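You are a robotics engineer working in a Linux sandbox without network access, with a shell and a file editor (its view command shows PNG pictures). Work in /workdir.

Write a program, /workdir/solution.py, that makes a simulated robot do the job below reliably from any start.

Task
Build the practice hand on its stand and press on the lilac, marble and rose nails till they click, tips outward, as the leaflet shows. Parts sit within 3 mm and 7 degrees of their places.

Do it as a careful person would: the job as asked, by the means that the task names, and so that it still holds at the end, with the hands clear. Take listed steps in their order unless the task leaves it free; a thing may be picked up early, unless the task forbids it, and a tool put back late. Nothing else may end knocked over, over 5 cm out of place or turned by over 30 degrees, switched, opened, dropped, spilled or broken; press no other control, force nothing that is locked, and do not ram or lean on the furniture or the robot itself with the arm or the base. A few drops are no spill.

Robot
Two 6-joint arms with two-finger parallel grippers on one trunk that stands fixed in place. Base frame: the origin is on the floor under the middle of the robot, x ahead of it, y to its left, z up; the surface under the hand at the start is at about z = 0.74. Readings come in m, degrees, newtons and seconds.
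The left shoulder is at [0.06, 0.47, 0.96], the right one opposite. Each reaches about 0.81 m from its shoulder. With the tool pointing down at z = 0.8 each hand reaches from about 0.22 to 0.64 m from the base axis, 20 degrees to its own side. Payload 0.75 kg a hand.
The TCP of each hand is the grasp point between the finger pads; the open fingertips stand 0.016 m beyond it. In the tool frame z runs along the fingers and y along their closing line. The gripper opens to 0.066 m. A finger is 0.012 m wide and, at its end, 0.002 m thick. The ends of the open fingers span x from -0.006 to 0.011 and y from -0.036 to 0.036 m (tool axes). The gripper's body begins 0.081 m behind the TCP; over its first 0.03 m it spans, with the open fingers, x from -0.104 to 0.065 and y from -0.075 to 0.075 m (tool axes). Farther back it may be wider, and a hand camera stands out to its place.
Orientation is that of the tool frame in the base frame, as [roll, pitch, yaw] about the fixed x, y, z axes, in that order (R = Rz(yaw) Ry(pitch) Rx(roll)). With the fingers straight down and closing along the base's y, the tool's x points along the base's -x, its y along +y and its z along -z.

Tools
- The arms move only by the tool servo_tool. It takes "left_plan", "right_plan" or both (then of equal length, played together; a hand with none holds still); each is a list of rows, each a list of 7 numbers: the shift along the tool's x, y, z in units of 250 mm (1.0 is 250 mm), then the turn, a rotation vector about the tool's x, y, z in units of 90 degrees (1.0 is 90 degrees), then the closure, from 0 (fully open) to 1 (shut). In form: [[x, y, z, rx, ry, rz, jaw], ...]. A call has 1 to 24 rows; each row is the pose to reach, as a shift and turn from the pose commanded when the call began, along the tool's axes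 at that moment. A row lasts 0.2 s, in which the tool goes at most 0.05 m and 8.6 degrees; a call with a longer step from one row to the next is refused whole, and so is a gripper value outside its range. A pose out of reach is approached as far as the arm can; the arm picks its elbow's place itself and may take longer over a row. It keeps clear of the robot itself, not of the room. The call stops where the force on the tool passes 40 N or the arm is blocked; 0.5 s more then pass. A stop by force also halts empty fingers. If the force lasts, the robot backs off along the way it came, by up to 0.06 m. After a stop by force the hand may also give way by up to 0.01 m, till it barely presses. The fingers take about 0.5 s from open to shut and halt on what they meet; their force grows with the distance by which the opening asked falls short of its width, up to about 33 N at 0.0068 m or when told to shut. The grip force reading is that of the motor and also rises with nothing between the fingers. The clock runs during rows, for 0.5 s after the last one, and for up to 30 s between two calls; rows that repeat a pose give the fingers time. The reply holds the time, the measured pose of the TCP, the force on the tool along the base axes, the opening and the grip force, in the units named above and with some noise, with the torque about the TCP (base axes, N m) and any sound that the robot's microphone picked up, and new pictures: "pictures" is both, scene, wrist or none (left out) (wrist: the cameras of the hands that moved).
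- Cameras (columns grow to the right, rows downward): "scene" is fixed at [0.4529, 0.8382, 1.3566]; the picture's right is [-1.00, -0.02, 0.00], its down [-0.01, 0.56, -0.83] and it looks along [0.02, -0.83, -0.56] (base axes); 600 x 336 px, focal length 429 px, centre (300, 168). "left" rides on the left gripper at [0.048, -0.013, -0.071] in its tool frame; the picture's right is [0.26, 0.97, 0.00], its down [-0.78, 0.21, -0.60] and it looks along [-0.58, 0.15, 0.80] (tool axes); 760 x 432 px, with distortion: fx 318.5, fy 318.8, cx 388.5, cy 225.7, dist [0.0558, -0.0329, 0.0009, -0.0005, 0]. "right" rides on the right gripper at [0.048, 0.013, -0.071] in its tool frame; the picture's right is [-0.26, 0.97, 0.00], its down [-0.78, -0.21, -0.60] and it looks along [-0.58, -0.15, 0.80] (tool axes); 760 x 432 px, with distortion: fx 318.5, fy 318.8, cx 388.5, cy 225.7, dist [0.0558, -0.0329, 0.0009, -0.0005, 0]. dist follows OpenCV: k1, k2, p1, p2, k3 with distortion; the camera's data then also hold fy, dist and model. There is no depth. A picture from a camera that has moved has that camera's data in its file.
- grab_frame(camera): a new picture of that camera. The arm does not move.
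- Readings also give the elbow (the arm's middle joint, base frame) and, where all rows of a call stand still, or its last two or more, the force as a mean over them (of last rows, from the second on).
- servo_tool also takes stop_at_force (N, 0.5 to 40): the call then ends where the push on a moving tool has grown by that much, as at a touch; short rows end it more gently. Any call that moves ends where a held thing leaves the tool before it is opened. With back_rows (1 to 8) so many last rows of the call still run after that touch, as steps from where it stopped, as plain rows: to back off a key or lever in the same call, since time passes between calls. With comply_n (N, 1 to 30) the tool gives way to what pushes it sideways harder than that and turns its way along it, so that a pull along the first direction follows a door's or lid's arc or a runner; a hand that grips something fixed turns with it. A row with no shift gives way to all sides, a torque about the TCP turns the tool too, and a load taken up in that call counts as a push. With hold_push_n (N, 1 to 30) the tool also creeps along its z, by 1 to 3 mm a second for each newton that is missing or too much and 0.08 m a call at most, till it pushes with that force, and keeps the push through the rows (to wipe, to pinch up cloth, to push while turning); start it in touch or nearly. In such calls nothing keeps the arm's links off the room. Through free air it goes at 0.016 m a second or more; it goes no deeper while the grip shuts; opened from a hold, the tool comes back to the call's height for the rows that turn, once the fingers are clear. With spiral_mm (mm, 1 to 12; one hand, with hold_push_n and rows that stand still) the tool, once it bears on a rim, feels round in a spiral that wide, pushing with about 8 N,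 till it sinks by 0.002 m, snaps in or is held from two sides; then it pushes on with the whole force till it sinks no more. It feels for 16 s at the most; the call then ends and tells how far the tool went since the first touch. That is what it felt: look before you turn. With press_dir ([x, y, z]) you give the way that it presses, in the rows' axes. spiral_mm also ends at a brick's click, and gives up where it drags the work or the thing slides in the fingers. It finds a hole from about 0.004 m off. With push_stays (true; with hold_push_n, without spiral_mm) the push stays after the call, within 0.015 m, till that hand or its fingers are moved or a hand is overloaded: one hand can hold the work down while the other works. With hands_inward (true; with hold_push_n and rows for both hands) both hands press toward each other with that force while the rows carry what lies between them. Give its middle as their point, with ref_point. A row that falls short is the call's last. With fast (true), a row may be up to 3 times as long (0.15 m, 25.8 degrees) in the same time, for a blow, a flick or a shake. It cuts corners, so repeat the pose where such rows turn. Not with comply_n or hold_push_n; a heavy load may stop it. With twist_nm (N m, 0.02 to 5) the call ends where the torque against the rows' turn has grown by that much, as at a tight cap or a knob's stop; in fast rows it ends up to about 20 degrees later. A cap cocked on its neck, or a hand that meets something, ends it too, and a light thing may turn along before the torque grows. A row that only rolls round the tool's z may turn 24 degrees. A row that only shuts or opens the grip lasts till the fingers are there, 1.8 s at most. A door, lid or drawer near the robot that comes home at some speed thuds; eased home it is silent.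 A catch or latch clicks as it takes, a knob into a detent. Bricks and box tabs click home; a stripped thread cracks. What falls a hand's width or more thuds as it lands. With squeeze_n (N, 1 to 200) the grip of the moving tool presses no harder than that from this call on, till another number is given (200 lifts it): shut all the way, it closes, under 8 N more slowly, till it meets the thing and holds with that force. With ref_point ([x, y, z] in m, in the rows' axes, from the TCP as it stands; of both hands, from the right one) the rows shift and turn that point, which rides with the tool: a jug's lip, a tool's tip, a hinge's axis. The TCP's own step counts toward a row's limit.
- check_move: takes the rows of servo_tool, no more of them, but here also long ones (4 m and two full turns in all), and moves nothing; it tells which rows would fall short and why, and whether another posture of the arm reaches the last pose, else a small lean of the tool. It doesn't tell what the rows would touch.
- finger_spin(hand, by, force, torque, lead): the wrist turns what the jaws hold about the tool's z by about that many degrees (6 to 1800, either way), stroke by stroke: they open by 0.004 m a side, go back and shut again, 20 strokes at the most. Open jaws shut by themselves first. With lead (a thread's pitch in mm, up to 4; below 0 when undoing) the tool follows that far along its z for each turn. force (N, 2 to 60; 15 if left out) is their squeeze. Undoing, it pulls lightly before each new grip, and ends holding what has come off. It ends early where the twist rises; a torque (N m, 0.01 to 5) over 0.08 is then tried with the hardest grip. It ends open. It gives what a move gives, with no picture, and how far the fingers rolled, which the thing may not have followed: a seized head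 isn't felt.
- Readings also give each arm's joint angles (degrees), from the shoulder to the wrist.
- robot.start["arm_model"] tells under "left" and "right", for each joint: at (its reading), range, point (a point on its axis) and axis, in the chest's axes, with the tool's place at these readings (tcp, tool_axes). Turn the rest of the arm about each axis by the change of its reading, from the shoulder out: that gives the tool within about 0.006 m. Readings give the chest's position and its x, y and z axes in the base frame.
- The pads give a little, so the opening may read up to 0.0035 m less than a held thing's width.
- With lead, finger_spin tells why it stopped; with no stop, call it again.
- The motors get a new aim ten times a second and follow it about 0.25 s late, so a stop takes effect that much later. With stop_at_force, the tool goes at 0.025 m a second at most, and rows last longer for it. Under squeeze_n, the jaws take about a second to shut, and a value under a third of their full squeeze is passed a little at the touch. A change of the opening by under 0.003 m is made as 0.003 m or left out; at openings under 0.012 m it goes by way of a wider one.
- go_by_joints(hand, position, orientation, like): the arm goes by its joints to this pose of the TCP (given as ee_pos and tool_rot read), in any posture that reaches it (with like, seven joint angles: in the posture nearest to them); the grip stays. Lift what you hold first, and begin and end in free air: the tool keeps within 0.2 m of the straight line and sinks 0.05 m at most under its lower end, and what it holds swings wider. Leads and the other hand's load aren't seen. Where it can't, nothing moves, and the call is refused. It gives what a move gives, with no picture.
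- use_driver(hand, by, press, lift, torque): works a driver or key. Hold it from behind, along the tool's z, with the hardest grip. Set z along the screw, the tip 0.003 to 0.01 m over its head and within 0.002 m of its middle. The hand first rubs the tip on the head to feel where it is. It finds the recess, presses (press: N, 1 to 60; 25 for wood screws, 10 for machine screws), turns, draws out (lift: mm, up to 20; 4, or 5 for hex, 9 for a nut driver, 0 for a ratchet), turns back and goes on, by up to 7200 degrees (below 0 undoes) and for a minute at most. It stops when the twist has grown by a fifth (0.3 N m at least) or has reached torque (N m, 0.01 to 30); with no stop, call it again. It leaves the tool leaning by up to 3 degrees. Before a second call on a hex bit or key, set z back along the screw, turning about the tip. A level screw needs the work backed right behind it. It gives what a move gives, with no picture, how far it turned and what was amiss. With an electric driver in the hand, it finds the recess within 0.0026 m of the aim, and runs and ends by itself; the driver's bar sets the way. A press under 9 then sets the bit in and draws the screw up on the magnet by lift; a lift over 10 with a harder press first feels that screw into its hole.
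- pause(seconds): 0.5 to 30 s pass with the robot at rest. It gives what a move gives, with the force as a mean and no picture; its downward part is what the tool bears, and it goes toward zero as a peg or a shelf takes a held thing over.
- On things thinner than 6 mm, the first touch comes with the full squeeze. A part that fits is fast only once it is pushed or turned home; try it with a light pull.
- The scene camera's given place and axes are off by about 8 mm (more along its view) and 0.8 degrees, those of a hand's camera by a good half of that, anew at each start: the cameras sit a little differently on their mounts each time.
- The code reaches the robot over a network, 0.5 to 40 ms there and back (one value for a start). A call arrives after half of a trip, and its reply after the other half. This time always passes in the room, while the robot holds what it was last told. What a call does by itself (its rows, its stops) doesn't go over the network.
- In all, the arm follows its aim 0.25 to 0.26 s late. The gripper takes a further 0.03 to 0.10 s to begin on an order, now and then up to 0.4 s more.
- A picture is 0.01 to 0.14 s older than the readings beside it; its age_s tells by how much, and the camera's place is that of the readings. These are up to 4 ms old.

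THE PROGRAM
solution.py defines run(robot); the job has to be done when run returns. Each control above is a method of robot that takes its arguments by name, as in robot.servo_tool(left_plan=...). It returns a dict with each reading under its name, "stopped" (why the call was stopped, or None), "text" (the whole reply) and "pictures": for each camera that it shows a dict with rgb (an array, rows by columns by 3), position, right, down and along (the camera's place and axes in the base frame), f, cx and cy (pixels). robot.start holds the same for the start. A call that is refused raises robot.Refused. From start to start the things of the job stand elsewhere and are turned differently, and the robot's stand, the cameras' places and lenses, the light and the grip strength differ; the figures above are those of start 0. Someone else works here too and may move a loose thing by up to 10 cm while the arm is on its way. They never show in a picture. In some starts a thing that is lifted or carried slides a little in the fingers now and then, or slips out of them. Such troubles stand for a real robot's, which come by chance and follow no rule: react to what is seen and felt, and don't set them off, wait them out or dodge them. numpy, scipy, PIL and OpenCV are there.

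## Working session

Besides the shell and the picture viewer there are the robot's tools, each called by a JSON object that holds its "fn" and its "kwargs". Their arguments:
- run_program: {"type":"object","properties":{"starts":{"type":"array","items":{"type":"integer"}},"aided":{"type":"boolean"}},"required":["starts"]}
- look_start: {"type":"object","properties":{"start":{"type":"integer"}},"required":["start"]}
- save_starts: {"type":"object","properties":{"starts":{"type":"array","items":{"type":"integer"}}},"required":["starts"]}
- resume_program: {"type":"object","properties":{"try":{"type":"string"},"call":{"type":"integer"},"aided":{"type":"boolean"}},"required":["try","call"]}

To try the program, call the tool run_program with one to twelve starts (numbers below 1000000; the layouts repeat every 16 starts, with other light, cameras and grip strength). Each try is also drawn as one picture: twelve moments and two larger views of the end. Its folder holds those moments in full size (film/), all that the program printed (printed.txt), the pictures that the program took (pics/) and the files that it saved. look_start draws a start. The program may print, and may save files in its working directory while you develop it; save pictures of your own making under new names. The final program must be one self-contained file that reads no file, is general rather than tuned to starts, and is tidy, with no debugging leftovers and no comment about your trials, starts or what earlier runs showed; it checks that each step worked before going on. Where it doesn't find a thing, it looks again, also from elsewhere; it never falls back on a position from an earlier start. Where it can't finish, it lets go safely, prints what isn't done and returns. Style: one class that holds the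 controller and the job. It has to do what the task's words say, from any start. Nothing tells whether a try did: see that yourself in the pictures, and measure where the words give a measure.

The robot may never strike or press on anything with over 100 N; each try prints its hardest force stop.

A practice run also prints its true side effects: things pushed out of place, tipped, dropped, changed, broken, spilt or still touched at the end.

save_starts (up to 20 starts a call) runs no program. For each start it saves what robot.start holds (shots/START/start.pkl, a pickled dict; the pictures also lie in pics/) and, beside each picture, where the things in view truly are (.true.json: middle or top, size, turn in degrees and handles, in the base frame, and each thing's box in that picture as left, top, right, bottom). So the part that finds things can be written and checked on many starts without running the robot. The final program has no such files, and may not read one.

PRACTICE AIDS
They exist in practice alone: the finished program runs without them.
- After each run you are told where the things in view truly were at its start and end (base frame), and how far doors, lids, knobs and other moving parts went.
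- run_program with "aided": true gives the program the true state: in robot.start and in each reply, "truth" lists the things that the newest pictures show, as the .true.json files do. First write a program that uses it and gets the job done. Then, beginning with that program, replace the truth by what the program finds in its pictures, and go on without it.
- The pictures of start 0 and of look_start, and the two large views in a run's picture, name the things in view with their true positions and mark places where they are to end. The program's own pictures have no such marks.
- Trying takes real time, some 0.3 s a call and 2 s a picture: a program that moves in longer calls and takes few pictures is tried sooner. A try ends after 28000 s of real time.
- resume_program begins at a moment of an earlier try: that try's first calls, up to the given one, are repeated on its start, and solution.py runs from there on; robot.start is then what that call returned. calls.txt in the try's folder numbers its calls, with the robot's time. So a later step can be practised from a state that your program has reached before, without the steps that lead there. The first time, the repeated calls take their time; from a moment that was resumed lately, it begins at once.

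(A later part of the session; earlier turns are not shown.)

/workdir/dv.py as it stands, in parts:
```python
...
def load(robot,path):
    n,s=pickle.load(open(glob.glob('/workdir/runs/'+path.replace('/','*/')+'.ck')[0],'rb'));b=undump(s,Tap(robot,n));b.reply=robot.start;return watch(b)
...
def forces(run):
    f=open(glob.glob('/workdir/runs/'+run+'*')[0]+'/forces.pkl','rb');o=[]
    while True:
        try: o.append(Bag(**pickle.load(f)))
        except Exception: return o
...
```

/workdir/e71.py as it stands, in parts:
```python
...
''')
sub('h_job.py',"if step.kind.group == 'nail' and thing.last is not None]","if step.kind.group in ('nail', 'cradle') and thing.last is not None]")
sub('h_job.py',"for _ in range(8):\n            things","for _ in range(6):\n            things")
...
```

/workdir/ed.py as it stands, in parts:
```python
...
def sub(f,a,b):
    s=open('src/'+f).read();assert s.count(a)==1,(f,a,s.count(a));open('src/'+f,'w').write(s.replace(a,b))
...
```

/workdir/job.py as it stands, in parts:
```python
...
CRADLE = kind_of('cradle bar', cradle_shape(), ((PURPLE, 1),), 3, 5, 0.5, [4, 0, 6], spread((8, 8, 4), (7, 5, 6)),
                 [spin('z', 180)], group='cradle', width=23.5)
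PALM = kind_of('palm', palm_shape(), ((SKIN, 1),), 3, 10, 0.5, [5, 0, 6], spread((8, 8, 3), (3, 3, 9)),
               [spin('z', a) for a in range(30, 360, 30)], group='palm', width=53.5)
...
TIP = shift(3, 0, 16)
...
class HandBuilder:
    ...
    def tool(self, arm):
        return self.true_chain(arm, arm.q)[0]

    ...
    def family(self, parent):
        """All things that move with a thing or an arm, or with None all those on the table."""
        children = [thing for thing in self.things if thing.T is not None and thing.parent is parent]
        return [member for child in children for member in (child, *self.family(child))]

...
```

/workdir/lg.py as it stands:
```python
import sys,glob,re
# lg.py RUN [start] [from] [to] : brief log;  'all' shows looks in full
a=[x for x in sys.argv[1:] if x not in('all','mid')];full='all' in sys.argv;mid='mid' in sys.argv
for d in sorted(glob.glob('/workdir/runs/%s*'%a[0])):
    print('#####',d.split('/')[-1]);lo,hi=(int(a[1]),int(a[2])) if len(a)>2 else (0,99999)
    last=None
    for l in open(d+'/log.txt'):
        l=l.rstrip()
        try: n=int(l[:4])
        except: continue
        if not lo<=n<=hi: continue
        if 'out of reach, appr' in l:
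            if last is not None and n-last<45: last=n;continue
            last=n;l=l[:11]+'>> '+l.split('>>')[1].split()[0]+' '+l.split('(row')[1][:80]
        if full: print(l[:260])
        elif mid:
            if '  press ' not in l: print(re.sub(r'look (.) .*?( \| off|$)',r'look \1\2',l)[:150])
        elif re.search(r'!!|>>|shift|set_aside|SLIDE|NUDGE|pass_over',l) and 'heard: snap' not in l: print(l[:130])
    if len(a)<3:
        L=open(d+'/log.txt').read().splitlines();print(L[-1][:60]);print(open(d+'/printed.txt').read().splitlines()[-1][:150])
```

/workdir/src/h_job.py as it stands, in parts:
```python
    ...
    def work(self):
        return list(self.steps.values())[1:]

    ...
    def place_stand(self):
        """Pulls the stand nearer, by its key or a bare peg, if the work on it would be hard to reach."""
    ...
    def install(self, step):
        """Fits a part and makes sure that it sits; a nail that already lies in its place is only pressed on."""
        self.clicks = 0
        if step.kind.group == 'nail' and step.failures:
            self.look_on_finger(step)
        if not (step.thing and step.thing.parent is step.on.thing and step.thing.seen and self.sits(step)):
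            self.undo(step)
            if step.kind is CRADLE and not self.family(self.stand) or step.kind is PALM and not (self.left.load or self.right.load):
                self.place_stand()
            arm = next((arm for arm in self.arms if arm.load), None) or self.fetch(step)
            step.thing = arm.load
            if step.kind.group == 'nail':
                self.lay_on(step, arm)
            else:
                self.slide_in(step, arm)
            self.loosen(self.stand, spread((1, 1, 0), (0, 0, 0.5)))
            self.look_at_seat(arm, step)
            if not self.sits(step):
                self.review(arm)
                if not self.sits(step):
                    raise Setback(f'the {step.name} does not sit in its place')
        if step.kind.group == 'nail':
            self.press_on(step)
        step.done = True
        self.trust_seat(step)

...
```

```bash
cd /workdir && python3 lg.py 077_start98 38 90 mid | cut -c1-130 | head -40; python3 - <<'E'
from dv import *
for c in forces('077_start98'):
    if 'place_stand' in c.who: print(c.n,c.arm,c.who[-3:],(c.tool@TIP)[:3,3]*1e3,np.array(c.f),c.w,c.stopped)
E
python3 lg.py 077_start98 150 290 mid | cut -c1-130 | grep -v "look .$" | head -70
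```

```text
##### 077_start98
  38    0s review
  40    4s   look l
  40    4s == cradle bar failures 1
  40    5s shift [-135.   35.    0.]
  40    6s grasp stand left cost 31 lean 40 at [640.7  63.2 739.9]
  43   13s   look l
  45   16s   look l
  54   23s   width 7.4 [-0.  -0.3 -0.7 -0.2  0.   0. ]
  55   27s    >> stopped in row 16 (left hand): the held thing left the tool; the commanded pose is now the measured one
  55   27s   !! in install the stand slipped out
  55   27s recover
  56   28s review
  60   35s   look l
  60   35s == cradle bar failures 2
  60   36s shift [-90.  10.   0.]
  60   37s grasp stand left cost 5 lean 40 at [595.   76.5 739.9]
  63   45s   look l
  65   48s   look l
  73   55s   width 13.799999999999999 [-0.1  0.2 -1.4  0.9  0.2  0.1]
  74   61s let_go
  77   64s review
  80   71s   look l
  80   72s grasp cradle bar left cost 0 lean 6 at [381.4 277.5 742.5]
  82   77s   look l
  84   79s   look l
  90   84s   width 23.0 [-0.3  0.   0.3  0.  -0.   0. ]
  90   84s present
41 left ['reach_for', 'travel', 'drive'] [596.3  74.2 858.9] [-9.5  8.3  1.6] 66.0 None
42 left ['reach_for', 'travel', 'drive'] [610.9  72.  857.2] [ 1.  -0.9 -1.5] 66.0 None
43 left ['reach_for', 'look', 'snap'] [610.9  72.  857.2] [ 1.8 -0.9 -0.1] 66.0 None
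44 left ['reach_for', 'move', 'drive'] [570.7  46.6 776.2] [ 6.  -7.1 -1.7] 66.0 None
45 left ['reach_for', 'look', 'snap'] [570.7  46.6 776.1] [ 4.7 -6.3 -1.3] 66.0 None
46 left ['grasp', 'reach_for', 'set_jaws'] [570.8  46.6 775.8] [-0.7  0.9 -0.3] 49.9 None
47 left ['reach_for', 'settle', 'drive'] [570.6  46.2 775.1] [ 3.1 -3.5 -1.5] 49.9 None
48 left ['reach_for', 'settle', 'drive'] [569.8  47.5 771.6] [ 3.2 -3.7 -0.4] 49.9 None
49 left ['reach_for', 'move', 'drive'] [569.8  48.1 755.3] [ 2.9 -4.6 -1.5] 49.9 None
50 left ['reach_for', 'settle', 'drive'] [569.2  45.7 755.1] [ 2.5 -2.9 -2.1] 49.9 None
51 left ['reach_for', 'settle', 'drive'] [570.2  48.  755.4] [ 1.4  0.3 -2. ] 49.9 None
52 left ['reach_for', 'settle', 'drive'] [570.4  46.6 756.3] [ 5.5 -7.3 -1.7] 49.9 None
53 left ['place_stand', 'grasp', 'set_jaws'] [570.4  46.6 756.3] [0.1 1.6 0.3] 7.4 None
54 left ['place_stand', 'grasp', 'set_jaws'] [570.4  46.6 756.3] [0.1 1.6 0.3] 7.4 None
55 left ['place_stand', 'move', 'drive'] [501.2  65.7 756.4] [-1.4  1.8  0.8] 0.0 stopped in row 16 (left hand): the held thing left the tool; the commanded pose is now the measured one
61 left ['reach_for', 'travel', 'drive'] [531.  100.8 866.1] [ 1.4 -1.6  2.6] 65.8 None
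62 left ['reach_for', 'travel', 'drive'] [565.4  89.6 852.9] [-0.7  0.6 -1.3] 65.8 None
63 left ['reach_for', 'look', 'snap'] [565.3  89.5 853. ] [-0.8  0.5 -2.7] 65.8 None
64 left ['reach_for', 'move', 'drive'] [616.5  85.1 794.3] [-4.4  3.5  0.4] 65.8 None
65 left ['reach_for', 'look', 'snap'] [616.6  85.  794.6] [-3.8  3.7 -0.4] 65.8 None
66 left ['grasp', 'reach_for', 'set_jaws'] [617.   84.7 794.5] [-5.3  4.7 -0.1] 49.7 None
67 left ['reach_for', 'settle', 'drive'] [616.9  83.  785.7] [-2.7  0.8 -0.4] 49.7 None
68 left ['reach_for', 'move', 'drive'] [619.   83.9 774.7] [ 1.4 -1.1 -1. ] 49.7 None
69 left ['reach_for', 'settle', 'drive'] [617.3  82.  772.3] [-1.5  0.5 -1.3] 49.7 None
70 left ['reach_for', 'settle', 'drive'] [617.2  84.4 771. ] [-1.6 -0.3  0.8] 49.7 None
71 left ['reach_for', 'settle', 'drive'] [617.4  83.1 771.6] [ 1.6 -1.7 -0.4] 49.7 None
72 left ['place_stand', 'grasp', 'set_jaws'] [617.7  82.9 772.2] [ 5.7 -6.5 -0.5] 13.799999999999999 None
73 left ['place_stand', 'grasp', 'set_jaws'] [617.8  82.9 772.2] [ 5.7 -5.6  0. ] 13.799999999999999 None
74 left ['place_stand', 'move', 'drive'] [528.8 102.3 769.9] [ 6.5 -1.5  0.3] 13.799999999999999 None
75 left ['let_go', 'release', 'slacken'] [528.9 102.2 769.9] [ 3.4  3.7 -0.2] 14.0 None
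76 left ['let_go', 'release', 'set_jaws'] [523.   96.2 769. ] [ 0.1 -1.2 -0.8] 66.0 None
77 left ['rise', 'move', 'drive'] [523.9  95.8 805.4] [-1.7  1.9 -0.5] 66.0 None
78 left ['inspect', 'travel', 'drive'] [472.7 115.5 850.7] [-7.3  7.7 -0.5] 66.0 None
79 left ['inspect', 'travel', 'drive'] [437.2 123.4 883. ] [-3.   2.8 -2.5] 66.0 None
80 left ['inspect', 'look', 'snap'] [437.2 123.4 883.1] [-1.7  2.7 -1.7] 66.0 None
##### 077_start98
 150  184s   aligned  | off [ 0.2  0.3 13.1  0.  -0.2  0.1]
 152  188s   look l | off [ 0.3 -0.7  5.7 -0.5  0.1  0.1]
 154  193s   look l | off [ 0.6 -0.3  0.8 -0.6  0.2 -0.4]
 154  193s let_go
 158  198s   look l | off [ 0.1 -0.3  0.4 -0.6  0.1 -0.8]
 158  198s == DONE palm [ 0.  -0.2  0.3 -0.4  0.1 -0.7]
 158  198s == middle finger failures 0
 158  201s identify long finger
 165  214s   is long finger True
 165  217s grasp long finger right cost 10 lean 24 at [481.4 -50.6 749.2] relay
 168  224s   !! in grasp the long finger is not where it was
 168  224s recover
 168  224s review
 172  231s == middle finger failures 1
 172  234s identify long finger
 178  245s   is long finger True
 178  248s grasp long finger right cost 5 lean 24 at [481.2 -51.1 748.9]
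 191  263s   width 15.0 [ 0.5 -0.2 -0.   0.   0.  -0.1]
 191  263s pass_over
 194  271s grasp long finger left cost 0 lean 49 at [302.7 -61.2 892. ]
 207  292s   width 15.4 [-0.  -0.1  0.3  0.7 -0.   0. ]
 211  300s present
 216  314s   look l | off [  0.5 -28.3  15.2  -0.3   0.5  -0.1]
 218  317s   look l | off [  1.1 -20.1   5.8   0.2   0.3   0.2]
 220  320s   aligned  | off [ -0.4 -19.5   0.2   0.1   0.8  -0.6]
 223  327s   aligned  | off [  0.5 -14.6   0.2  -0.2  -0.5   0.3]
 225  331s   look l | off [  0.5 -11.9   1.5  -0.3   0.5  -0.3]
 227  337s   look l | off [ 1.4 -0.4  0.1  0.1  0.1  0.5]
 227  337s let_go
 232  345s   look l | off [ 0.7 -0.7 -0.4  0.  -0.   0. ]
 232  345s == DONE middle finger [ 0.5 -0.8 -0.1  0.1  0.   0.1]
 232  345s == index finger failures 0
 232  351s identify medium finger
 236  361s   is medium finger True
 236  367s grasp medium finger right cost 9 lean 40 at [ 561.  -175.4  753.9]
 248  383s   width 14.5 [-0.   0.5  1.2  1.4 -0.  -0.1]
 248  383s present
 252  393s   look r | off [  2.  -27.   13.9  -0.4  -0.6   0.4]
 254  397s   look r | off [ -3.1 -21.2   6.5   0.    0.5   0.2]
 259  405s   aligned  | off [  0.5 -19.7   0.8  -1.3  -0.5   1.9]
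 263  412s   aligned  | off [ -0.7 -15.6   0.3  -0.7   0.4  -0.1]
 265  417s   look r | off [ 0.2 -9.2 -0.  -0.3 -0.  -0. ]
 267  422s   look r | off [-0.6 -1.9 -0.3 -1.2 -0.5 -0.1]
 269  428s   look r | off [-1.3 -2.  -0.5 -0.4  0.1 -0.2]
 271  432s   look r | off [-1.3 -1.9 -1.  -0.7 -0.3  0. ]
 271  432s let_go
 276  440s   look r | off [ 0.8 -2.1 -1.2 -1.9  0.7  2.2]
 276  440s review
 278  443s   look r | off [ 0.6 -1.6 -0.8 -1.3  0.4  3. ]
 278  443s   !! in install the index finger does not sit in its place
 278  443s recover
 278  443s review
 282  450s   look l | off [ 0.6 -1.3 -0.7 -0.8  0.3  2.3]
 282  450s == index finger failures 1
 282  450s == DONE index finger [ 0.2 -1.2 -0.  -0.1  0.1  2.4]
```

```bash
cd /workdir && python3 - <<'E'
from ed import *
sub('h_job.py','''            if step.kind is CRADLE and not self.family(self.stand) or step.kind is PALM and not (self.left.load or self.right.load):
                self.place_stand()
''','''            if not any(later.done for later in self.work()[1:]) and not any(arm.load and arm.load.kind is PALM for arm in self.arms):
                self.place_stand()
''')
E
./build.sh; cp devrun.py solution.py
```

```text
(no output)
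```

{"fn": "run_program", "kwargs": {"starts": [112,113,114,115,116,117,118,119,120,121,122,123], "aided": true}}

```text
start 112: the program ran to its end; ended at 1588 s after 761 calls; force stops 1, the hardest at 40 N; side effects: none; picture: runs/078_start112/film.png
truly, at the start (base frame, m): hand stand middle [0.452, 0.057, 0.759], turned -85.0 degrees; purple cradle bar middle [0.325, 0.247, 0.756], turned 74.0 degrees; practice palm middle [0.491, 0.302, 0.758], turned -57.0 degrees; long practice finger middle [0.432, -0.09, 0.754], turned -90.0 degrees; practice thumb middle [0.446, -0.13, 0.755], turned -90.0 degrees; medium practice finger middle [0.437, -0.17, 0.754], turned -90.0 degrees; short practice finger middle [0.445, -0.21, 0.754], turned -90.0 degrees; medium practice finger middle [0.402, -0.284, 0.748], turned 91.0 degrees; marble nail middle [0.322, -0.09, 0.76], turned -90.0 degrees; lilac nail middle [0.322, -0.13, 0.76], turned -90.0 degrees; rose nail middle [0.322, -0.17, 0.76], turned -90.0 degrees; marble nail middle [0.322, -0.21, 0.76], turned -90.0 degrees; lilac nail middle [0.322, -0.25, 0.76], turned -90.0 degrees; finger board middle [0.395, -0.17, 0.749], turned -90.0 degrees; palm board middle [0.416, 0.277, 0.743], turned -89.0 degrees
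truly, at the end (base frame, m): hand stand middle [0.453, 0.057, 0.759], turned -85.0 degrees; purple cradle bar middle [0.386, 0.061, 0.76], turned -85.0 degrees; practice palm middle [0.48, 0.064, 0.776], turned -84.0 degrees; long practice finger middle [0.383, 0.045, 0.775], turned -79.0 degrees; practice thumb middle [0.457, 0.004, 0.775], turned -31.0 degrees; medium practice finger middle [0.397, 0.019, 0.775], turned -65.0 degrees; short practice finger middle [0.397, 0.099, 0.775], turned -105.0 degrees; medium practice finger middle [0.385, 0.075, 0.775], turned -93.0 degrees; marble nail middle [0.337, 0.037, 0.78], turned -79.0 degrees; lilac nail middle [0.359, 0.002, 0.78], turned -64.0 degrees; rose nail middle [0.44, -0.024, 0.78], turned -29.0 degrees; marble nail middle [0.343, 0.077, 0.78], turned -90.0 degrees; lilac nail middle [0.364, 0.108, 0.781], turned -105.0 degrees; palm board middle [0.416, 0.277, 0.743], turned -89.0 degrees; finger board middle [0.394, -0.168, 0.749], turned -89.0 degrees
little nail: the left hand was stopped
The hand is built and all five nails have clicked.

start 113: the program ran to its end; ended at 1780 s after 864 calls; force stops 0; side effects: none; picture: runs/078_start113/film.png
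truly, at the start (base frame, m): hand stand middle [0.483, 0.049, 0.759], turned -92.0 degrees; purple cradle bar middle [0.336, 0.3, 0.755], turned -45.0 degrees; practice palm middle [0.515, 0.258, 0.758], turned -154.0 degrees; long practice finger middle [0.585, -0.119, 0.748], turned 170.0 degrees; practice thumb middle [0.496, -0.13, 0.755], turned -90.0 degrees; medium practice finger middle [0.487, -0.17, 0.754], turned -90.0 degrees; short practice finger middle [0.495, -0.21, 0.754], turned -90.0 degrees; medium practice finger middle [0.47, -0.302, 0.748], turned 121.0 degrees; marble nail middle [0.372, -0.09, 0.76], turned -90.0 degrees; lilac nail middle [0.372, -0.13, 0.76], turned -90.0 degrees; rose nail middle [0.372, -0.17, 0.76], turned -90.0 degrees; marble nail middle [0.372, -0.21, 0.76], turned -90.0 degrees; lilac nail middle [0.372, -0.25, 0.76], turned -90.0 degrees; finger board middle [0.445, -0.17, 0.749], turned -90.0 degrees; palm board middle [0.46, 0.275, 0.743], turned -90.0 degrees
truly, at the end (base frame, m): hand stand middle [0.453, 0.07, 0.759], turned -91.0 degrees; purple cradle bar middle [0.387, 0.081, 0.76], turned -91.0 degrees; practice palm middle [0.48, 0.074, 0.776], turned -91.0 degrees; long practice finger middle [0.383, 0.066, 0.775], turned -84.0 degrees; practice thumb middle [0.449, 0.018, 0.775], turned -39.0 degrees; medium practice finger middle [0.395, 0.04, 0.775], turned -70.0 degrees; short practice finger middle [0.403, 0.119, 0.775], turned -110.0 degrees; medium practice finger middle [0.388, 0.094, 0.775], turned -96.0 degrees; marble nail middle [0.337, 0.061, 0.78], turned -84.0 degrees; lilac nail middle [0.355, 0.025, 0.78], turned -70.0 degrees; rose nail middle [0.429, -0.008, 0.78], turned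 -39.0 degrees; marble nail middle [0.347, 0.099, 0.78], turned -96.0 degrees; lilac nail middle [0.371, 0.131, 0.781], turned -111.0 degrees; palm board middle [0.46, 0.275, 0.743], turned -90.0 degrees; finger board middle [0.445, -0.17, 0.749], turned -90.0 degrees
The hand is built and all five nails have clicked.

start 114: the program ran to its end; ended at 2107 s after 983 calls; force stops 0; side effects: none; picture: runs/078_start114/film.png
truly, at the start (base frame, m): hand stand middle [0.55, 0.071, 0.759], turned -92.0 degrees; purple cradle bar middle [0.384, 0.28, 0.753], turned -105.0 degrees; practice palm middle [0.539, 0.276, 0.758], turned 76.0 degrees; long practice finger middle [0.517, -0.045, 0.748], turned 148.0 degrees; practice thumb middle [0.546, -0.13, 0.755], turned -90.0 degrees; medium practice finger middle [0.537, -0.17, 0.754], turned -90.0 degrees; short practice finger middle [0.652, -0.221, 0.748], turned 4.0 degrees; medium practice finger middle [0.524, -0.209, 0.754], turned -77.0 degrees; marble nail middle [0.422, -0.09, 0.76], turned -90.0 degrees; lilac nail middle [0.422, -0.13, 0.76], turned -90.0 degrees; rose nail middle [0.422, -0.17, 0.76], turned -90.0 degrees; marble nail middle [0.422, -0.21, 0.76], turned -90.0 degrees; lilac nail middle [0.422, -0.25, 0.76], turned -90.0 degrees; finger board middle [0.495, -0.17, 0.749], turned -90.0 degrees; palm board middle [0.52, 0.303, 0.743], turned -108.0 degrees
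truly, at the end (base frame, m): hand stand middle [0.507, 0.094, 0.759], turned -92.0 degrees; purple cradle bar middle [0.441, 0.105, 0.76], turned -92.0 degrees; practice palm middle [0.534, 0.097, 0.776], turned -92.0 degrees; long practice finger middle [0.436, 0.09, 0.775], turned -83.0 degrees; practice thumb middle [0.5, 0.041, 0.775], turned -42.0 degrees; medium practice finger middle [0.443, 0.063, 0.775], turned -71.0 degrees; short practice finger middle [0.457, 0.144, 0.775], turned -113.0 degrees; medium practice finger middle [0.442, 0.12, 0.775], turned -99.0 degrees; marble nail middle [0.39, 0.085, 0.78], turned -83.0 degrees; lilac nail middle [0.404, 0.049, 0.78], turned -72.0 degrees; rose nail middle [0.478, 0.017, 0.78], turned -41.0 degrees; marble nail middle [0.401, 0.127, 0.78], turned -99.0 degrees; lilac nail middle [0.425, 0.157, 0.781], turned -113.0 degrees; palm board middle [0.52, 0.303, 0.743], turned -108.0 degrees; finger board middle [0.495, -0.17, 0.749], turned -90.0 degrees
middle finger: the long finger is not where it was
middle finger: the long finger slipped out
middle finger: the long finger is not where it was
thumb nail: the thumb nail does not sit in its place
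no stand is to be seen
The hand is built and all five nails have clicked.

start 115: the program ran to its end; ended at 1593 s after 656 calls; force stops 0; side effects: none; picture: runs/078_start115/film.png
truly, at the start (base frame, m): hand stand middle [0.476, 0.068, 0.759], turned -87.0 degrees; purple cradle bar middle [0.286, 0.204, 0.754], turned 105.0 degrees; practice palm middle [0.493, 0.277, 0.758], turned -16.0 degrees; long practice finger middle [0.432, -0.09, 0.754], turned -90.0 degrees; practice thumb middle [0.446, -0.13, 0.755], turned -90.0 degrees; medium practice finger middle [0.437, -0.17, 0.754], turned -90.0 degrees; short practice finger middle [0.449, -0.211, 0.754], turned 77.0 degrees; medium practice finger middle [0.433, -0.299, 0.749], turned -53.0 degrees; finger board middle [0.395, -0.17, 0.749], turned -90.0 degrees; palm board middle [0.41, 0.275, 0.743], turned -90.0 degrees; leaflet middle [0.708, 0.04, 0.873], turned -91.0 degrees
truly, at the end (base frame, m): hand stand middle [0.477, 0.068, 0.759], turned -87.0 degrees; practice palm middle [0.504, 0.074, 0.776], turned -87.0 degrees; long practice finger middle [0.402, 0.057, 0.775], turned -78.0 degrees; marble nail middle [0.343, 0.23, 0.748], turned -91.0 degrees; lilac nail middle [0.321, -0.13, 0.76], turned -90.0 degrees; rose nail middle [0.321, -0.17, 0.76], turned -90.0 degrees; lilac nail middle [0.322, -0.25, 0.76], turned -90.0 degrees; palm board middle [0.411, 0.274, 0.743], turned -90.0 degrees; finger board middle [0.395, -0.17, 0.749], turned -90.0 degrees
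index finger: the medium finger is not where it was
middle nail: the middle nail does not sit in its place
ring nail: the marble nail cannot be gripped as it lies
ring nail: the marble nail cannot be gripped as it lies
ring nail: the marble nail cannot be gripped as it lies
ring nail: the marble nail cannot be gripped as it lies
ring nail: the marble nail cannot be gripped as it lies
ring nail: the marble nail cannot be gripped as it lies
ring nail: the marble nail cannot be gripped as it lies
ring nail: the marble nail cannot be gripped as it lies
ring nail: the marble nail cannot be gripped as it lies
ring nail: the marble nail cannot be gripped as it lies
ring nail: the marble nail cannot be gripped as it lies
ring nail: the marble nail cannot be gripped as it lies
the ring nail could not be put in place
Not done: ring nail, index nail, little nail, thumb nail

start 116: the program ran to its end; ended at 1894 s after 887 calls; force stops 0; side effects: none; picture: runs/078_start116/film.png
truly, at the start (base frame, m): hand stand middle [0.533, 0.052, 0.759], turned -87.0 degrees; purple cradle bar middle [0.383, 0.266, 0.754], turned 125.0 degrees; practice palm middle [0.591, 0.284, 0.758], turned 144.0 degrees; long practice finger middle [0.501, -0.07, 0.754], turned -90.0 degrees; practice thumb middle [0.546, -0.13, 0.755], turned -90.0 degrees; medium practice finger middle [0.627, -0.169, 0.749], turned 83.0 degrees; short practice finger middle [0.545, -0.21, 0.754], turned -90.0 degrees; medium practice finger middle [0.54, -0.301, 0.748], turned -118.0 degrees; marble nail middle [0.422, -0.09, 0.76], turned -90.0 degrees; lilac nail middle [0.422, -0.13, 0.76], turned -90.0 degrees; rose nail middle [0.422, -0.17, 0.76], turned -90.0 degrees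; marble nail middle [0.422, -0.21, 0.76], turned -90.0 degrees; lilac nail middle [0.422, -0.25, 0.76], turned -90.0 degrees; finger board middle [0.495, -0.17, 0.749], turned -90.0 degrees; palm board middle [0.511, 0.281, 0.743], turned -87.0 degrees
truly, at the end (base frame, m): hand stand middle [0.499, 0.101, 0.759], turned -87.0 degrees; practice palm middle [0.526, 0.107, 0.776], turned -87.0 degrees; long practice finger middle [0.429, 0.093, 0.775], turned -81.0 degrees; practice thumb middle [0.499, 0.049, 0.775], turned -36.0 degrees; medium practice finger middle [0.43, 0.122, 0.775], turned -96.0 degrees; short practice finger middle [0.445, 0.147, 0.775], turned -109.0 degrees; medium practice finger middle [0.44, 0.065, 0.775], turned -67.0 degrees; rose nail middle [0.422, -0.17, 0.76], turned -90.0 degrees; palm board middle [0.511, 0.281, 0.743], turned -87.0 degrees; finger board middle [0.495, -0.17, 0.749], turned -90.0 degrees
ring nail: the ring nail did not click
little nail: the lilac nail slipped out
no lilac nail is to be seen
Not done: little nail, thumb nail

start 117: the program ran to its end; ended at 371 s after 129 calls; force stops 0; side effects: none; picture: runs/078_start117/film.png
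truly, at the start (base frame, m): hand stand middle [0.472, 0.053, 0.759], turned -84.0 degrees; purple cradle bar middle [0.317, 0.277, 0.756], turned -96.0 degrees; practice palm middle [0.453, 0.287, 0.758], turned 58.0 degrees; long practice finger middle [0.398, -0.089, 0.754], turned -88.0 degrees; practice thumb middle [0.532, -0.146, 0.749], turned 133.0 degrees; medium practice finger middle [0.437, -0.17, 0.754], turned -90.0 degrees; short practice finger middle [0.445, -0.21, 0.754], turned -90.0 degrees; medium practice finger middle [0.396, -0.266, 0.754], turned -113.0 degrees; marble nail middle [0.322, -0.09, 0.76], turned -90.0 degrees; lilac nail middle [0.322, -0.13, 0.76], turned -90.0 degrees; rose nail middle [0.322, -0.17, 0.76], turned -90.0 degrees; marble nail middle [0.322, -0.21, 0.76], turned -90.0 degrees; lilac nail middle [0.322, -0.25, 0.76], turned -90.0 degrees; finger board middle [0.395, -0.17, 0.749], turned -90.0 degrees; palm board middle [0.394, 0.268, 0.743], turned -96.0 degrees; leaflet middle [0.748, 0.085, 0.873], turned -105.0 degrees
truly, at the end (base frame, m): hand stand middle [0.472, 0.053, 0.759], turned -84.0 degrees; purple cradle bar middle [0.317, 0.277, 0.756], turned -96.0 degrees; practice palm middle [0.453, 0.287, 0.758], turned 58.0 degrees; long practice finger middle [0.398, -0.089, 0.754], turned -88.0 degrees; practice thumb middle [0.532, -0.146, 0.749], turned 133.0 degrees; medium practice finger middle [0.437, -0.17, 0.754], turned -90.0 degrees; short practice finger middle [0.445, -0.21, 0.754], turned -90.0 degrees; medium practice finger middle [0.396, -0.266, 0.754], turned -113.0 degrees; marble nail middle [0.322, -0.09, 0.76], turned -90.0 degrees; lilac nail middle [0.322, -0.13, 0.76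], turned -90.0 degrees; rose nail middle [0.322, -0.17, 0.76], turned -90.0 degrees; marble nail middle [0.322, -0.21, 0.76], turned -90.0 degrees; lilac nail middle [0.322, -0.25, 0.76], turned -90.0 degrees; palm board middle [0.394, 0.268, 0.743], turned -96.0 degrees; finger board middle [0.395, -0.17, 0.749], turned -90.0 degrees
no palm is to be seen
Not done: cradle bar, palm, middle finger, index finger, ring finger, little finger, thumb, middle nail, ring nail, index nail, little nail, thumb nail

start 118: the program ran to its end; ended at 1440 s after 712 calls; force stops 0; side effects: none; picture: runs/078_start118/film.png
truly, at the start (base frame, m): hand stand middle [0.487, 0.004, 0.759], turned -88.0 degrees; purple cradle bar middle [0.325, 0.189, 0.755], turned 63.0 degrees; practice palm middle [0.485, 0.228, 0.758], turned 16.0 degrees; long practice finger middle [0.482, -0.14, 0.754], turned -90.0 degrees; practice thumb middle [0.496, -0.18, 0.755], turned -90.0 degrees; medium practice finger middle [0.487, -0.22, 0.754], turned -90.0 degrees; short practice finger middle [0.495, -0.26, 0.754], turned -90.0 degrees; medium practice finger middle [0.457, -0.32, 0.754], turned -88.0 degrees; marble nail middle [0.372, -0.14, 0.76], turned -90.0 degrees; lilac nail middle [0.372, -0.18, 0.76], turned -90.0 degrees; rose nail middle [0.372, -0.22, 0.76], turned -90.0 degrees; marble nail middle [0.372, -0.26, 0.76], turned -90.0 degrees; lilac nail middle [0.372, -0.3, 0.76], turned -90.0 degrees; finger board middle [0.445, -0.22, 0.749], turned -90.0 degrees; palm board middle [0.449, 0.218, 0.743], turned -90.0 degrees
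truly, at the end (base frame, m): hand stand middle [0.458, 0.028, 0.759], turned -89.0 degrees; purple cradle bar middle [0.392, 0.036, 0.76], turned -89.0 degrees; practice palm middle [0.485, 0.033, 0.776], turned -89.0 degrees; long practice finger middle [0.388, 0.021, 0.775], turned -81.0 degrees; practice thumb middle [0.456, -0.024, 0.775], turned -36.0 degrees; medium practice finger middle [0.399, -0.005, 0.775], turned -68.0 degrees; short practice finger middle [0.406, 0.075, 0.775], turned -108.0 degrees; medium practice finger middle [0.392, 0.051, 0.775], turned -96.0 degrees; marble nail middle [0.342, 0.014, 0.78], turned -82.0 degrees; lilac nail middle [0.361, -0.021, 0.78], turned -69.0 degrees; rose nail middle [0.437, -0.051, 0.78], turned -36.0 degrees; marble nail middle [0.351, 0.056, 0.78], turned -94.0 degrees; lilac nail middle [0.374, 0.086, 0.781], turned -110.0 degrees; palm board middle [0.449, 0.218, 0.743], turned -90.0 degrees; finger board middle [0.445, -0.22, 0.749], turned -90.0 degrees
The hand is built and all five nails have clicked.

start 119: the program ran to its end; ended at 3044 s after 1090 calls; force stops 0; side effects: none; picture: runs/078_start119/film.png
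truly, at the start (base frame, m): hand stand middle [0.456, 0.076, 0.759], turned -84.0 degrees; purple cradle bar middle [0.347, 0.28, 0.756], turned -87.0 degrees; practice palm middle [0.491, 0.284, 0.758], turned -37.0 degrees; long practice finger middle [0.364, -0.12, 0.754], turned 173.0 degrees; practice thumb middle [0.499, -0.067, 0.754], turned 107.0 degrees; medium practice finger middle [0.437, -0.17, 0.754], turned -90.0 degrees; short practice finger middle [0.445, -0.21, 0.754], turned -90.0 degrees; medium practice finger middle [0.434, -0.31, 0.75], turned -162.0 degrees; marble nail middle [0.322, -0.09, 0.76], turned -90.0 degrees; lilac nail middle [0.322, -0.13, 0.76], turned -90.0 degrees; rose nail middle [0.322, -0.17, 0.76], turned -90.0 degrees; marble nail middle [0.322, -0.21, 0.76], turned -90.0 degrees; lilac nail middle [0.322, -0.25, 0.76], turned -90.0 degrees; finger board middle [0.395, -0.17, 0.749], turned -90.0 degrees; palm board middle [0.425, 0.283, 0.743], turned -87.0 degrees; leaflet middle [0.748, 0.167, 0.873], turned -80.0 degrees
truly, at the end (base frame, m): hand stand middle [0.456, 0.076, 0.759], turned -84.0 degrees; purple cradle bar middle [0.39, 0.08, 0.76], turned -84.0 degrees; practice palm middle [0.483, 0.083, 0.776], turned -85.0 degrees; long practice finger middle [0.387, 0.064, 0.775], turned -76.0 degrees; practice thumb middle [0.459, 0.025, 0.775], turned -33.0 degrees; medium practice finger middle [0.389, 0.093, 0.775], turned -90.0 degrees; short practice finger middle [0.401, 0.12, 0.775], turned -105.0 degrees; medium practice finger middle [0.401, 0.038, 0.775], turned -62.0 degrees; marble nail middle [0.341, 0.052, 0.78], turned -78.0 degrees; lilac nail middle [0.322, -0.13, 0.76], turned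 -90.0 degrees; rose nail middle [0.322, -0.17, 0.76], turned -90.0 degrees; marble nail middle [0.235, -0.151, 0.742], turned 169.0 degrees; lilac nail middle [0.322, -0.25, 0.76], turned -90.0 degrees; palm board middle [0.425, 0.283, 0.743], turned -87.0 degrees; finger board middle [0.395, -0.17, 0.749], turned -90.0 degrees
palm: the palm is not where it was
ring nail: the right hand does not get to its place
ring nail: the marble nail cannot be made out
ring nail: the marble nail slipped out
no marble nail is to be seen
Not done: ring nail, index nail, little nail, thumb nail

start 120: the program ran to its end; ended at 1771 s after 876 calls; force stops 0; side effects: none; picture: runs/078_start120/film.png
truly, at the start (base frame, m): hand stand middle [0.479, 0.049, 0.759], turned -87.0 degrees; purple cradle bar middle [0.317, 0.262, 0.756], turned 88.0 degrees; practice palm middle [0.465, 0.234, 0.758], turned 90.0 degrees; long practice finger middle [0.535, -0.164, 0.748], turned -146.0 degrees; practice thumb middle [0.446, -0.13, 0.755], turned -90.0 degrees; medium practice finger middle [0.437, -0.17, 0.754], turned -90.0 degrees; short practice finger middle [0.445, -0.21, 0.754], turned -90.0 degrees; medium practice finger middle [0.412, -0.292, 0.752], turned 49.0 degrees; marble nail middle [0.322, -0.09, 0.76], turned -90.0 degrees; lilac nail middle [0.322, -0.13, 0.76], turned -90.0 degrees; rose nail middle [0.322, -0.17, 0.76], turned -90.0 degrees; marble nail middle [0.322, -0.21, 0.76], turned -90.0 degrees; lilac nail middle [0.322, -0.25, 0.76], turned -90.0 degrees; finger board middle [0.395, -0.17, 0.749], turned -90.0 degrees; palm board middle [0.427, 0.248, 0.743], turned -89.0 degrees
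truly, at the end (base frame, m): hand stand middle [0.479, 0.05, 0.759], turned -87.0 degrees; purple cradle bar middle [0.413, 0.056, 0.76], turned -86.0 degrees; practice palm middle [0.506, 0.056, 0.776], turned -87.0 degrees; long practice finger middle [0.409, 0.042, 0.775], turned -80.0 degrees; practice thumb middle [0.48, -0.002, 0.775], turned -35.0 degrees; medium practice finger middle [0.421, 0.015, 0.775], turned -67.0 degrees; short practice finger middle [0.425, 0.095, 0.775], turned -106.0 degrees; medium practice finger middle [0.413, 0.071, 0.775], turned -94.0 degrees; marble nail middle [0.363, 0.033, 0.78], turned -80.0 degrees; lilac nail middle [0.383, -0.002, 0.78], turned -67.0 degrees; rose nail middle [0.462, -0.029, 0.78], turned -34.0 degrees; marble nail middle [0.372, 0.074, 0.78], turned -95.0 degrees; lilac nail middle [0.393, 0.105, 0.781], turned -106.0 degrees; palm board middle [0.427, 0.248, 0.743], turned -89.0 degrees; finger board middle [0.395, -0.17, 0.749], turned -90.0 degrees
ring nail: the right hand does not get to its place
ring nail: the ring nail did not click
The hand is built and all five nails have clicked.

start 121: the program ran to its end; ended at 1776 s after 868 calls; force stops 0; side effects: none; picture: runs/078_start121/film.png
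truly, at the start (base frame, m): hand stand middle [0.499, 0.011, 0.759], turned -82.0 degrees; purple cradle bar middle [0.334, 0.222, 0.756], turned -131.0 degrees; practice palm middle [0.502, 0.222, 0.758], turned 3.0 degrees; long practice finger middle [0.482, -0.14, 0.754], turned -90.0 degrees; practice thumb middle [0.496, -0.18, 0.755], turned -90.0 degrees; medium practice finger middle [0.58, -0.246, 0.748], turned 31.0 degrees; short practice finger middle [0.495, -0.26, 0.754], turned -90.0 degrees; medium practice finger middle [0.487, -0.3, 0.754], turned -90.0 degrees; marble nail middle [0.372, -0.14, 0.76], turned -90.0 degrees; lilac nail middle [0.372, -0.18, 0.76], turned -90.0 degrees; rose nail middle [0.372, -0.22, 0.76], turned -90.0 degrees; marble nail middle [0.372, -0.26, 0.76], turned -90.0 degrees; lilac nail middle [0.372, -0.3, 0.76], turned -90.0 degrees; finger board middle [0.445, -0.22, 0.749], turned -90.0 degrees; palm board middle [0.425, 0.225, 0.743], turned -97.0 degrees
truly, at the end (base frame, m): hand stand middle [0.457, 0.035, 0.759], turned -82.0 degrees; purple cradle bar middle [0.39, 0.035, 0.76], turned -82.0 degrees; practice palm middle [0.483, 0.044, 0.776], turned -81.0 degrees; long practice finger middle [0.388, 0.019, 0.775], turned -73.0 degrees; practice thumb middle [0.462, -0.016, 0.775], turned -29.0 degrees; medium practice finger middle [0.389, 0.05, 0.775], turned -89.0 degrees; short practice finger middle [0.398, 0.076, 0.775], turned -102.0 degrees; medium practice finger middle [0.404, -0.005, 0.775], turned -60.0 degrees; marble nail middle [0.343, 0.006, 0.78], turned -75.0 degrees; lilac nail middle [0.368, -0.025, 0.78], turned -62.0 degrees; rose nail middle [0.446, -0.045, 0.78], turned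 -29.0 degrees; marble nail middle [0.347, 0.049, 0.78], turned -91.0 degrees; lilac nail middle [0.365, 0.083, 0.781], turned -101.0 degrees; palm board middle [0.424, 0.227, 0.743], turned -96.0 degrees; finger board middle [0.445, -0.22, 0.749], turned -90.0 degrees
thumb: out of reach
thumb: the thumb cannot be fitted as it lies in the jaws
The hand is built and all five nails have clicked.

start 122: the program ran to its end; ended at 1656 s after 790 calls; force stops 0; side effects: none; picture: runs/078_start122/film.png
truly, at the start (base frame, m): hand stand middle [0.443, 0.072, 0.759], turned -90.0 degrees; purple cradle bar middle [0.283, 0.195, 0.754], turned 81.0 degrees; practice palm middle [0.467, 0.245, 0.758], turned 2.0 degrees; long practice finger middle [0.409, -0.076, 0.754], turned -110.0 degrees; practice thumb middle [0.446, -0.13, 0.755], turned -90.0 degrees; medium practice finger middle [0.44, -0.172, 0.754], turned 93.0 degrees; short practice finger middle [0.445, -0.21, 0.754], turned -90.0 degrees; medium practice finger middle [0.437, -0.25, 0.754], turned -90.0 degrees; marble nail middle [0.322, -0.09, 0.76], turned -90.0 degrees; lilac nail middle [0.322, -0.13, 0.76], turned -90.0 degrees; rose nail middle [0.322, -0.17, 0.76], turned -90.0 degrees; marble nail middle [0.322, -0.21, 0.76], turned -90.0 degrees; lilac nail middle [0.322, -0.25, 0.76], turned -90.0 degrees; finger board middle [0.395, -0.17, 0.749], turned -90.0 degrees; palm board middle [0.41, 0.275, 0.743], turned -90.0 degrees
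truly, at the end (base frame, m): hand stand middle [0.443, 0.072, 0.759], turned -90.0 degrees; purple cradle bar middle [0.377, 0.082, 0.76], turned -89.0 degrees; practice palm middle [0.471, 0.076, 0.776], turned -90.0 degrees; long practice finger middle [0.374, 0.067, 0.775], turned -83.0 degrees; practice thumb middle [0.441, 0.02, 0.775], turned -39.0 degrees; medium practice finger middle [0.386, 0.04, 0.775], turned -68.0 degrees; short practice finger middle [0.392, 0.121, 0.775], turned -112.0 degrees; medium practice finger middle [0.379, 0.096, 0.775], turned -98.0 degrees; marble nail middle [0.327, 0.061, 0.78], turned -83.0 degrees; lilac nail middle [0.347, 0.024, 0.78], turned -69.0 degrees; rose nail middle [0.42, -0.006, 0.78], turned -38.0 degrees; marble nail middle [0.337, 0.102, 0.78], turned -96.0 degrees; lilac nail middle [0.36, 0.134, 0.781], turned -109.0 degrees; palm board middle [0.41, 0.275, 0.743], turned -90.0 degrees; finger board middle [0.395, -0.17, 0.749], turned -90.0 degrees
The hand is built and all five nails have clicked.

start 123: the program ran to its end; ended at 1595 s after 776 calls; force stops 1, the hardest at 41 N; side effects: none; picture: runs/078_start123/film.png
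truly, at the start (base frame, m): hand stand middle [0.519, 0.012, 0.759], turned -95.0 degrees; purple cradle bar middle [0.327, 0.221, 0.756], turned 72.0 degrees; practice palm middle [0.487, 0.257, 0.758], turned 125.0 degrees; long practice finger middle [0.583, -0.231, 0.748], turned -30.0 degrees; practice thumb middle [0.473, -0.125, 0.755], turned -72.0 degrees; medium practice finger middle [0.487, -0.22, 0.754], turned -90.0 degrees; short practice finger middle [0.495, -0.26, 0.754], turned -90.0 degrees; medium practice finger middle [0.461, -0.34, 0.751], turned -125.0 degrees; marble nail middle [0.372, -0.14, 0.76], turned -90.0 degrees; lilac nail middle [0.372, -0.18, 0.76], turned -90.0 degrees; rose nail middle [0.372, -0.22, 0.76], turned -90.0 degrees; marble nail middle [0.372, -0.26, 0.76], turned -90.0 degrees; lilac nail middle [0.372, -0.3, 0.76], turned -90.0 degrees; palm board middle [0.413, 0.238, 0.743], turned -81.0 degrees; finger board middle [0.445, -0.22, 0.749], turned -90.0 degrees; leaflet middle [0.768, 0.011, 0.873], turned -97.0 degrees
truly, at the end (base frame, m): hand stand middle [0.463, 0.039, 0.759], turned -96.0 degrees; purple cradle bar middle [0.398, 0.055, 0.76], turned -95.0 degrees; practice palm middle [0.491, 0.04, 0.776], turned -96.0 degrees; long practice finger middle [0.393, 0.042, 0.775], turned -90.0 degrees; practice thumb middle [0.454, -0.013, 0.775], turned -45.0 degrees; medium practice finger middle [0.401, 0.014, 0.775], turned -76.0 degrees; short practice finger middle [0.416, 0.092, 0.775], turned -115.0 degrees; medium practice finger middle [0.4, 0.069, 0.775], turned -103.0 degrees; marble nail middle [0.346, 0.041, 0.78], turned -93.0 degrees; lilac nail middle [0.36, 0.003, 0.78], turned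 -78.0 degrees; rose nail middle [0.431, -0.036, 0.78], turned -45.0 degrees; marble nail middle [0.359, 0.079, 0.78], turned -101.0 degrees; lilac nail middle [0.385, 0.106, 0.781], turned -117.0 degrees; palm board middle [0.413, 0.238, 0.743], turned -81.0 degrees; finger board middle [0.445, -0.22, 0.749], turned -90.0 degrees
middle nail: the right hand was stopped
The hand is built and all five nails have clicked.
```

```bash
cd /workdir; python3 lg.py 078_start117 0 60 all | cut -c1-220; python3 lg.py 078_start114 | tail -8; grep -n "== check" runs/078_start114/log.txt
```

```text
##### 078_start117
  44  199s edge 0.218 stand 2,-1,-0|-0|t0/0  cradle 1,-1,-2|0|t3/0  palm LOST  long f 2,-0,1|-0|t0/0  medium 2,0,0|-0|t0/0  medium 2,0,0|-0|t0/0  short  2,0,0|-0|t0/0  thumb 2,-0,0|1|t0/0  marble 1,0,1|-0|t0/0  marble 2,
  44  199s == cradle bar failures 0
  46  205s   look l stan:0.76/1.3 crad:0.74/1.0 long:0.84/0.2 thum:0.71/0.4 marb:0.84/1.0 lila:0.88/0.5 rose:0.88/0.7
  49  214s   look r stan:0.85/0.3 long:0.82/1.0 medi:0.87/1.0 shor:0.87/1.1 thum:0.84/1.1 marb:0.81/1.0 marb:0.81/1.0 lila:0.86/1.0 lila:0.89/1.0 rose:0.79/1.0
  51  217s   look r medi:0.87/1.1 medi:0.84/1.1 shor:0.84/1.0 thum:0.84/1.2 marb:0.86/1.0 marb:0.79/0.8 lila:0.77/0.5 lila:0.88/1.0
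  53  221s   look r medi:0.68/0.2 marb:0.79/0.7 lila:0.79/0.5 rose:0.80/1.0
  55  225s   look l stan:0.79/0.6 crad:0.70/1.0
  57  229s   look l crad:0.81/0.7
  59  233s   look l stan:0.76/1.2 long:0.87/0.8 medi:0.87/0.8 shor:0.86/0.9
 161  462s pass_over
 163  468s    >> stopped in row 6 (right hand): the held thing left the tool; the commanded pose is now the measured one
 164  469s   !! in pass_over the long finger slipped out
 180  539s   !! in grasp the long finger is not where it was
 201  615s pass_over
 806 2021s   !! in install the thumb nail does not sit in its place
 983 2336s   look r  
The hand is built and all five nails have clicked.
429: 889 2193s == check
```

```bash
cd /workdir && ls runs/078_start117/s*.pkl | head -20 | xargs -n1 basename | tr '\n' ' '; python3 show.py 078_start117 0.6 3 - raw 17-30 46 55 57; cat src/b2_pictures.py | sed -n 1,110p
```

```text
s0004.pkl s0007.pkl s0010.pkl s0012.pkl s0015.pkl s0018.pkl s0021.pkl s0024.pkl s0026.pkl s0029.pkl s0032.pkl s0035.pkl s0038.pkl s0040.pkl s0043.pkl s0046.pkl s0049.pkl s0051.pkl s0053.pkl s0055.pkl # ---------------------------------------------------------------- pictures

SHAPE_ERROR = 0.15 * MM


def project(view, points):
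    """Pixels of points given in the camera frame; points out of sight fall far outside."""
    z = np.maximum(points[..., 2], 1e-4)
    x, y = points[..., 0] / z, points[..., 1] / z
    near = x * x + y * y < 2.5
    r = np.minimum(x * x + y * y, 2.5)
    k1, k2, p1, p2 = view.dist[:4]
    gain = 1 + k1 * r + k2 * r * r
    u = x * gain + near * (2 * p1 * x * y + p2 * (r + 2 * x * x))
    v = y * gain + near * (2 * p2 * x * y + p1 * (r + 2 * y * y))
    return np.stack([u, v], -1) * view.focal + view.centre


def sample(image, pixels):
    pixels = np.clip(pixels, -99, 9999).astype(np.float32)
    return cv2.remap(image, pixels[..., 0], pixels[..., 1], cv2.INTER_LINEAR, borderMode=cv2.BORDER_REPLICATE)


def in_frame(view, pixels, margin=3):
    return np.all((pixels > margin) & (pixels < np.array(view.rgb.shape[1::-1]) - 1 - margin), axis=-1)


def colours(rgb):
    """Logarithmic brightness, red against green and blue against green."""
    log = np.log(cv2.GaussianBlur(rgb.astype(np.float32), (0, 0), 1.0) + 8)
    return log.mean(2), log[..., 0] - log[..., 1], log[..., 2] - log[..., 1]


def camera_tint(rgb):
    """The camera's colour cast, judged by the wooden table top, which is the yellowest thing in sight."""
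    light, u, v = colours(rgb)
    lit = (light > min(4.3, np.median(light))) & (rgb.max(2) < 245)
    wood = lit & (v < np.percentile(v[lit], 8) + 0.09)
    return np.median(u[wood]) - 0.19, np.median(v[wood]) + 0.235


def develop(picture, tint):
    """A picture with its lens data and, for each tone, a map of where it shows."""
    light, u, v = colours(picture['rgb'])
    u, v = u - tint[0], v - tint[1]
    rgb = cv2.GaussianBlur(picture['rgb'].astype(np.float32), (0, 0), 0.7)
    warm = expit((0.07 - v + u) / 0.025)
    glare = np.clip((rgb[..., 0] - 246) / 6, 0, 1)
    skin = expit((u + 1.05 * v - 0.02) / 0.02) * expit((u - 0.14) / 0.02) * expit(-v / 0.03) * expit((light - 3.7) / 0.12)
    maps = {
        # where red is overexposed, skin looks like wood
        SKIN: np.maximum(skin, 0.45 * glare * expit((-0.1 - v) / 0.02)),
        WHITE: expit((v + 0.10) / 0.025) * expit((0.15 - u) / 0.025) * warm * expit((light - 4.45) / 0.12),
        BOARD: expit((v - u - 0.07) / 0.03) * expit((0.03 - u) / 0.02),
        PURPLE: expit((u + v - 0.26) / 0.06) * expit((v - 0.5 * u - 0.02) / 0.04) * expit((u - 0.06) / 0.03),
        ROSE: expit((u + v - 0.42) / 0.06) * expit((0.5 * u - v) / 0.04),
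        PALE: np.clip((0.35 - np.hypot(1.4 * u, v)) / 0.2, 0, 1) * warm * expit((light - 4.0) / 0.15),
        WOOD: np.maximum(np.abs(u - 0.19) < 0.07, glare) * (np.abs(v + 0.235) < 0.11) * (light > 4.3),
    }
    # in tinted shade, a tone still stands out from its surroundings in some grade, where it is plausible at all
    grades = {SKIN: (u, skin), WHITE: (np.clip(v, -0.3, 0.02) * warm, expit((v + 0.17) / 0.02) * expit((light - 4.6) / 0.1))}
    return Bag(rgb=rgb, maps=maps, grades=grades, glare=glare,
               focal=np.array([picture['f'], picture.get('fy', picture['f'])]),
               centre=np.array([picture['cx'], picture['cy']]), dist=np.asarray(picture.get('dist', np.zeros(5))))


def outline(view, body, T, scene, gap=3.0):
    """Visible outline points of a body at T in the camera frame, and how a twist of it moves them in the picture."""
    eye = inv(T)[:3, 3]
    facing = np.einsum('efk,ek->ef', body.normals, eye - body.edges[:, 0]) > 0
    rim = (facing[:, 0] != facing[:, 1]) & (body.tones[body.owner] != HIDDEN)
    ends, owner = body.edges[rim], body.owner[rim]
    seen = apply(T, ends)
    length = norm(np.diff(seen[..., :2] / np.maximum(seen[..., 2:], 0.03), axis=1)[:, 0], axis=1) * view.focal[0]
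    total = np.r_[0, np.cumsum(np.minimum(length, 1500))]
    at = np.arange(gap / 2, total[-1], gap)
    e = np.searchsorted(total, at, side='right') - 1
    along = ends[e, 1] - ends[e, 0]
    points = ends[e, 0] + along * ((at - total[e]) / np.diff(total)[e])[:, None]
    out = np.cross(along, points - eye)
    out *= (np.sign(np.sum(out * (points - body.middles[owner[e]]), 1)) / norm(out, axis=1))[:, None]
    rays, tone = apply(T, points + 0.25 * MM * out), body.tones[owner[e]]
    pixels = project(view, apply(T, points))
    keep = np.isinf(first_met([(body, T)], rays)[0])
    whole = max(keep.sum(), 1)
    depth, behind = first_met(scene, rays)
    blends = (behind == tone) | (behind == HIDDEN) | (tone == PALE) & np.isin(behind, (WHITE, GREY))
    keep = in_frame(view, pixels) & (rays[:, 2] > 0.02) & ~blends & ((depth - 1) * norm(rays, axis=1) > -1.5 * MM)
    points, along, rays, pixels, tone = (a[keep] for a in (points, along, rays, pixels, tone))
    moves = np.stack([project(view, apply(T, points + 1e-6 * axis)) - pixels for axis in np.eye(3)], 2) / 1e-6
    tangent = np.einsum('nik,nk->ni', moves, along)
    normal = tangent[:, ::-1] * [1, -1] / np.maximum(norm(tangent, axis=1), 1e-9)[:, None]
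    normal *= np.sign(np.sum(normal * (project(view, rays) - pixels), 1))[:, None]
    moves = np.concatenate([moves, np.cross(points[:, None], moves)], 2)
    return Bag(points=points, pixels=pixels, normal=normal, tone=tone, shown=len(points) / whole,
               moves=moves, J=np.einsum('nik,ni->nk', moves, normal))


def shape_noise(rim):
    """How a model's errors and a picture's blur shift neighbouring outline points alike (square pixels)."""
    scale = norm(rim.J[:, :3], axis=1) * SHAPE_ERROR
    return np.outer(scale, scale) * np.exp(-0.5 * cdist(rim.points, rim.points, 'sqeuclidean') / 0.012 ** 2) + 0.25 ** 2


def find_edges(view, rim, reach):
    """For each outline point the edges met along its normal: offsets in pixels and how well each fits its tone."""
    steps = np.arange(-reach - 4, reach + 5)
    line = rim.pixels[:, None] + steps[None, :, None] * rim.normal[:, None]
    side = rim.normal[:, None, ::-1] * [1.3, -1.3]
    rgb = (sample(view.rgb, line - side) + sample(view.rgb, line) + sample(view.rgb, line + side)) / 3
```

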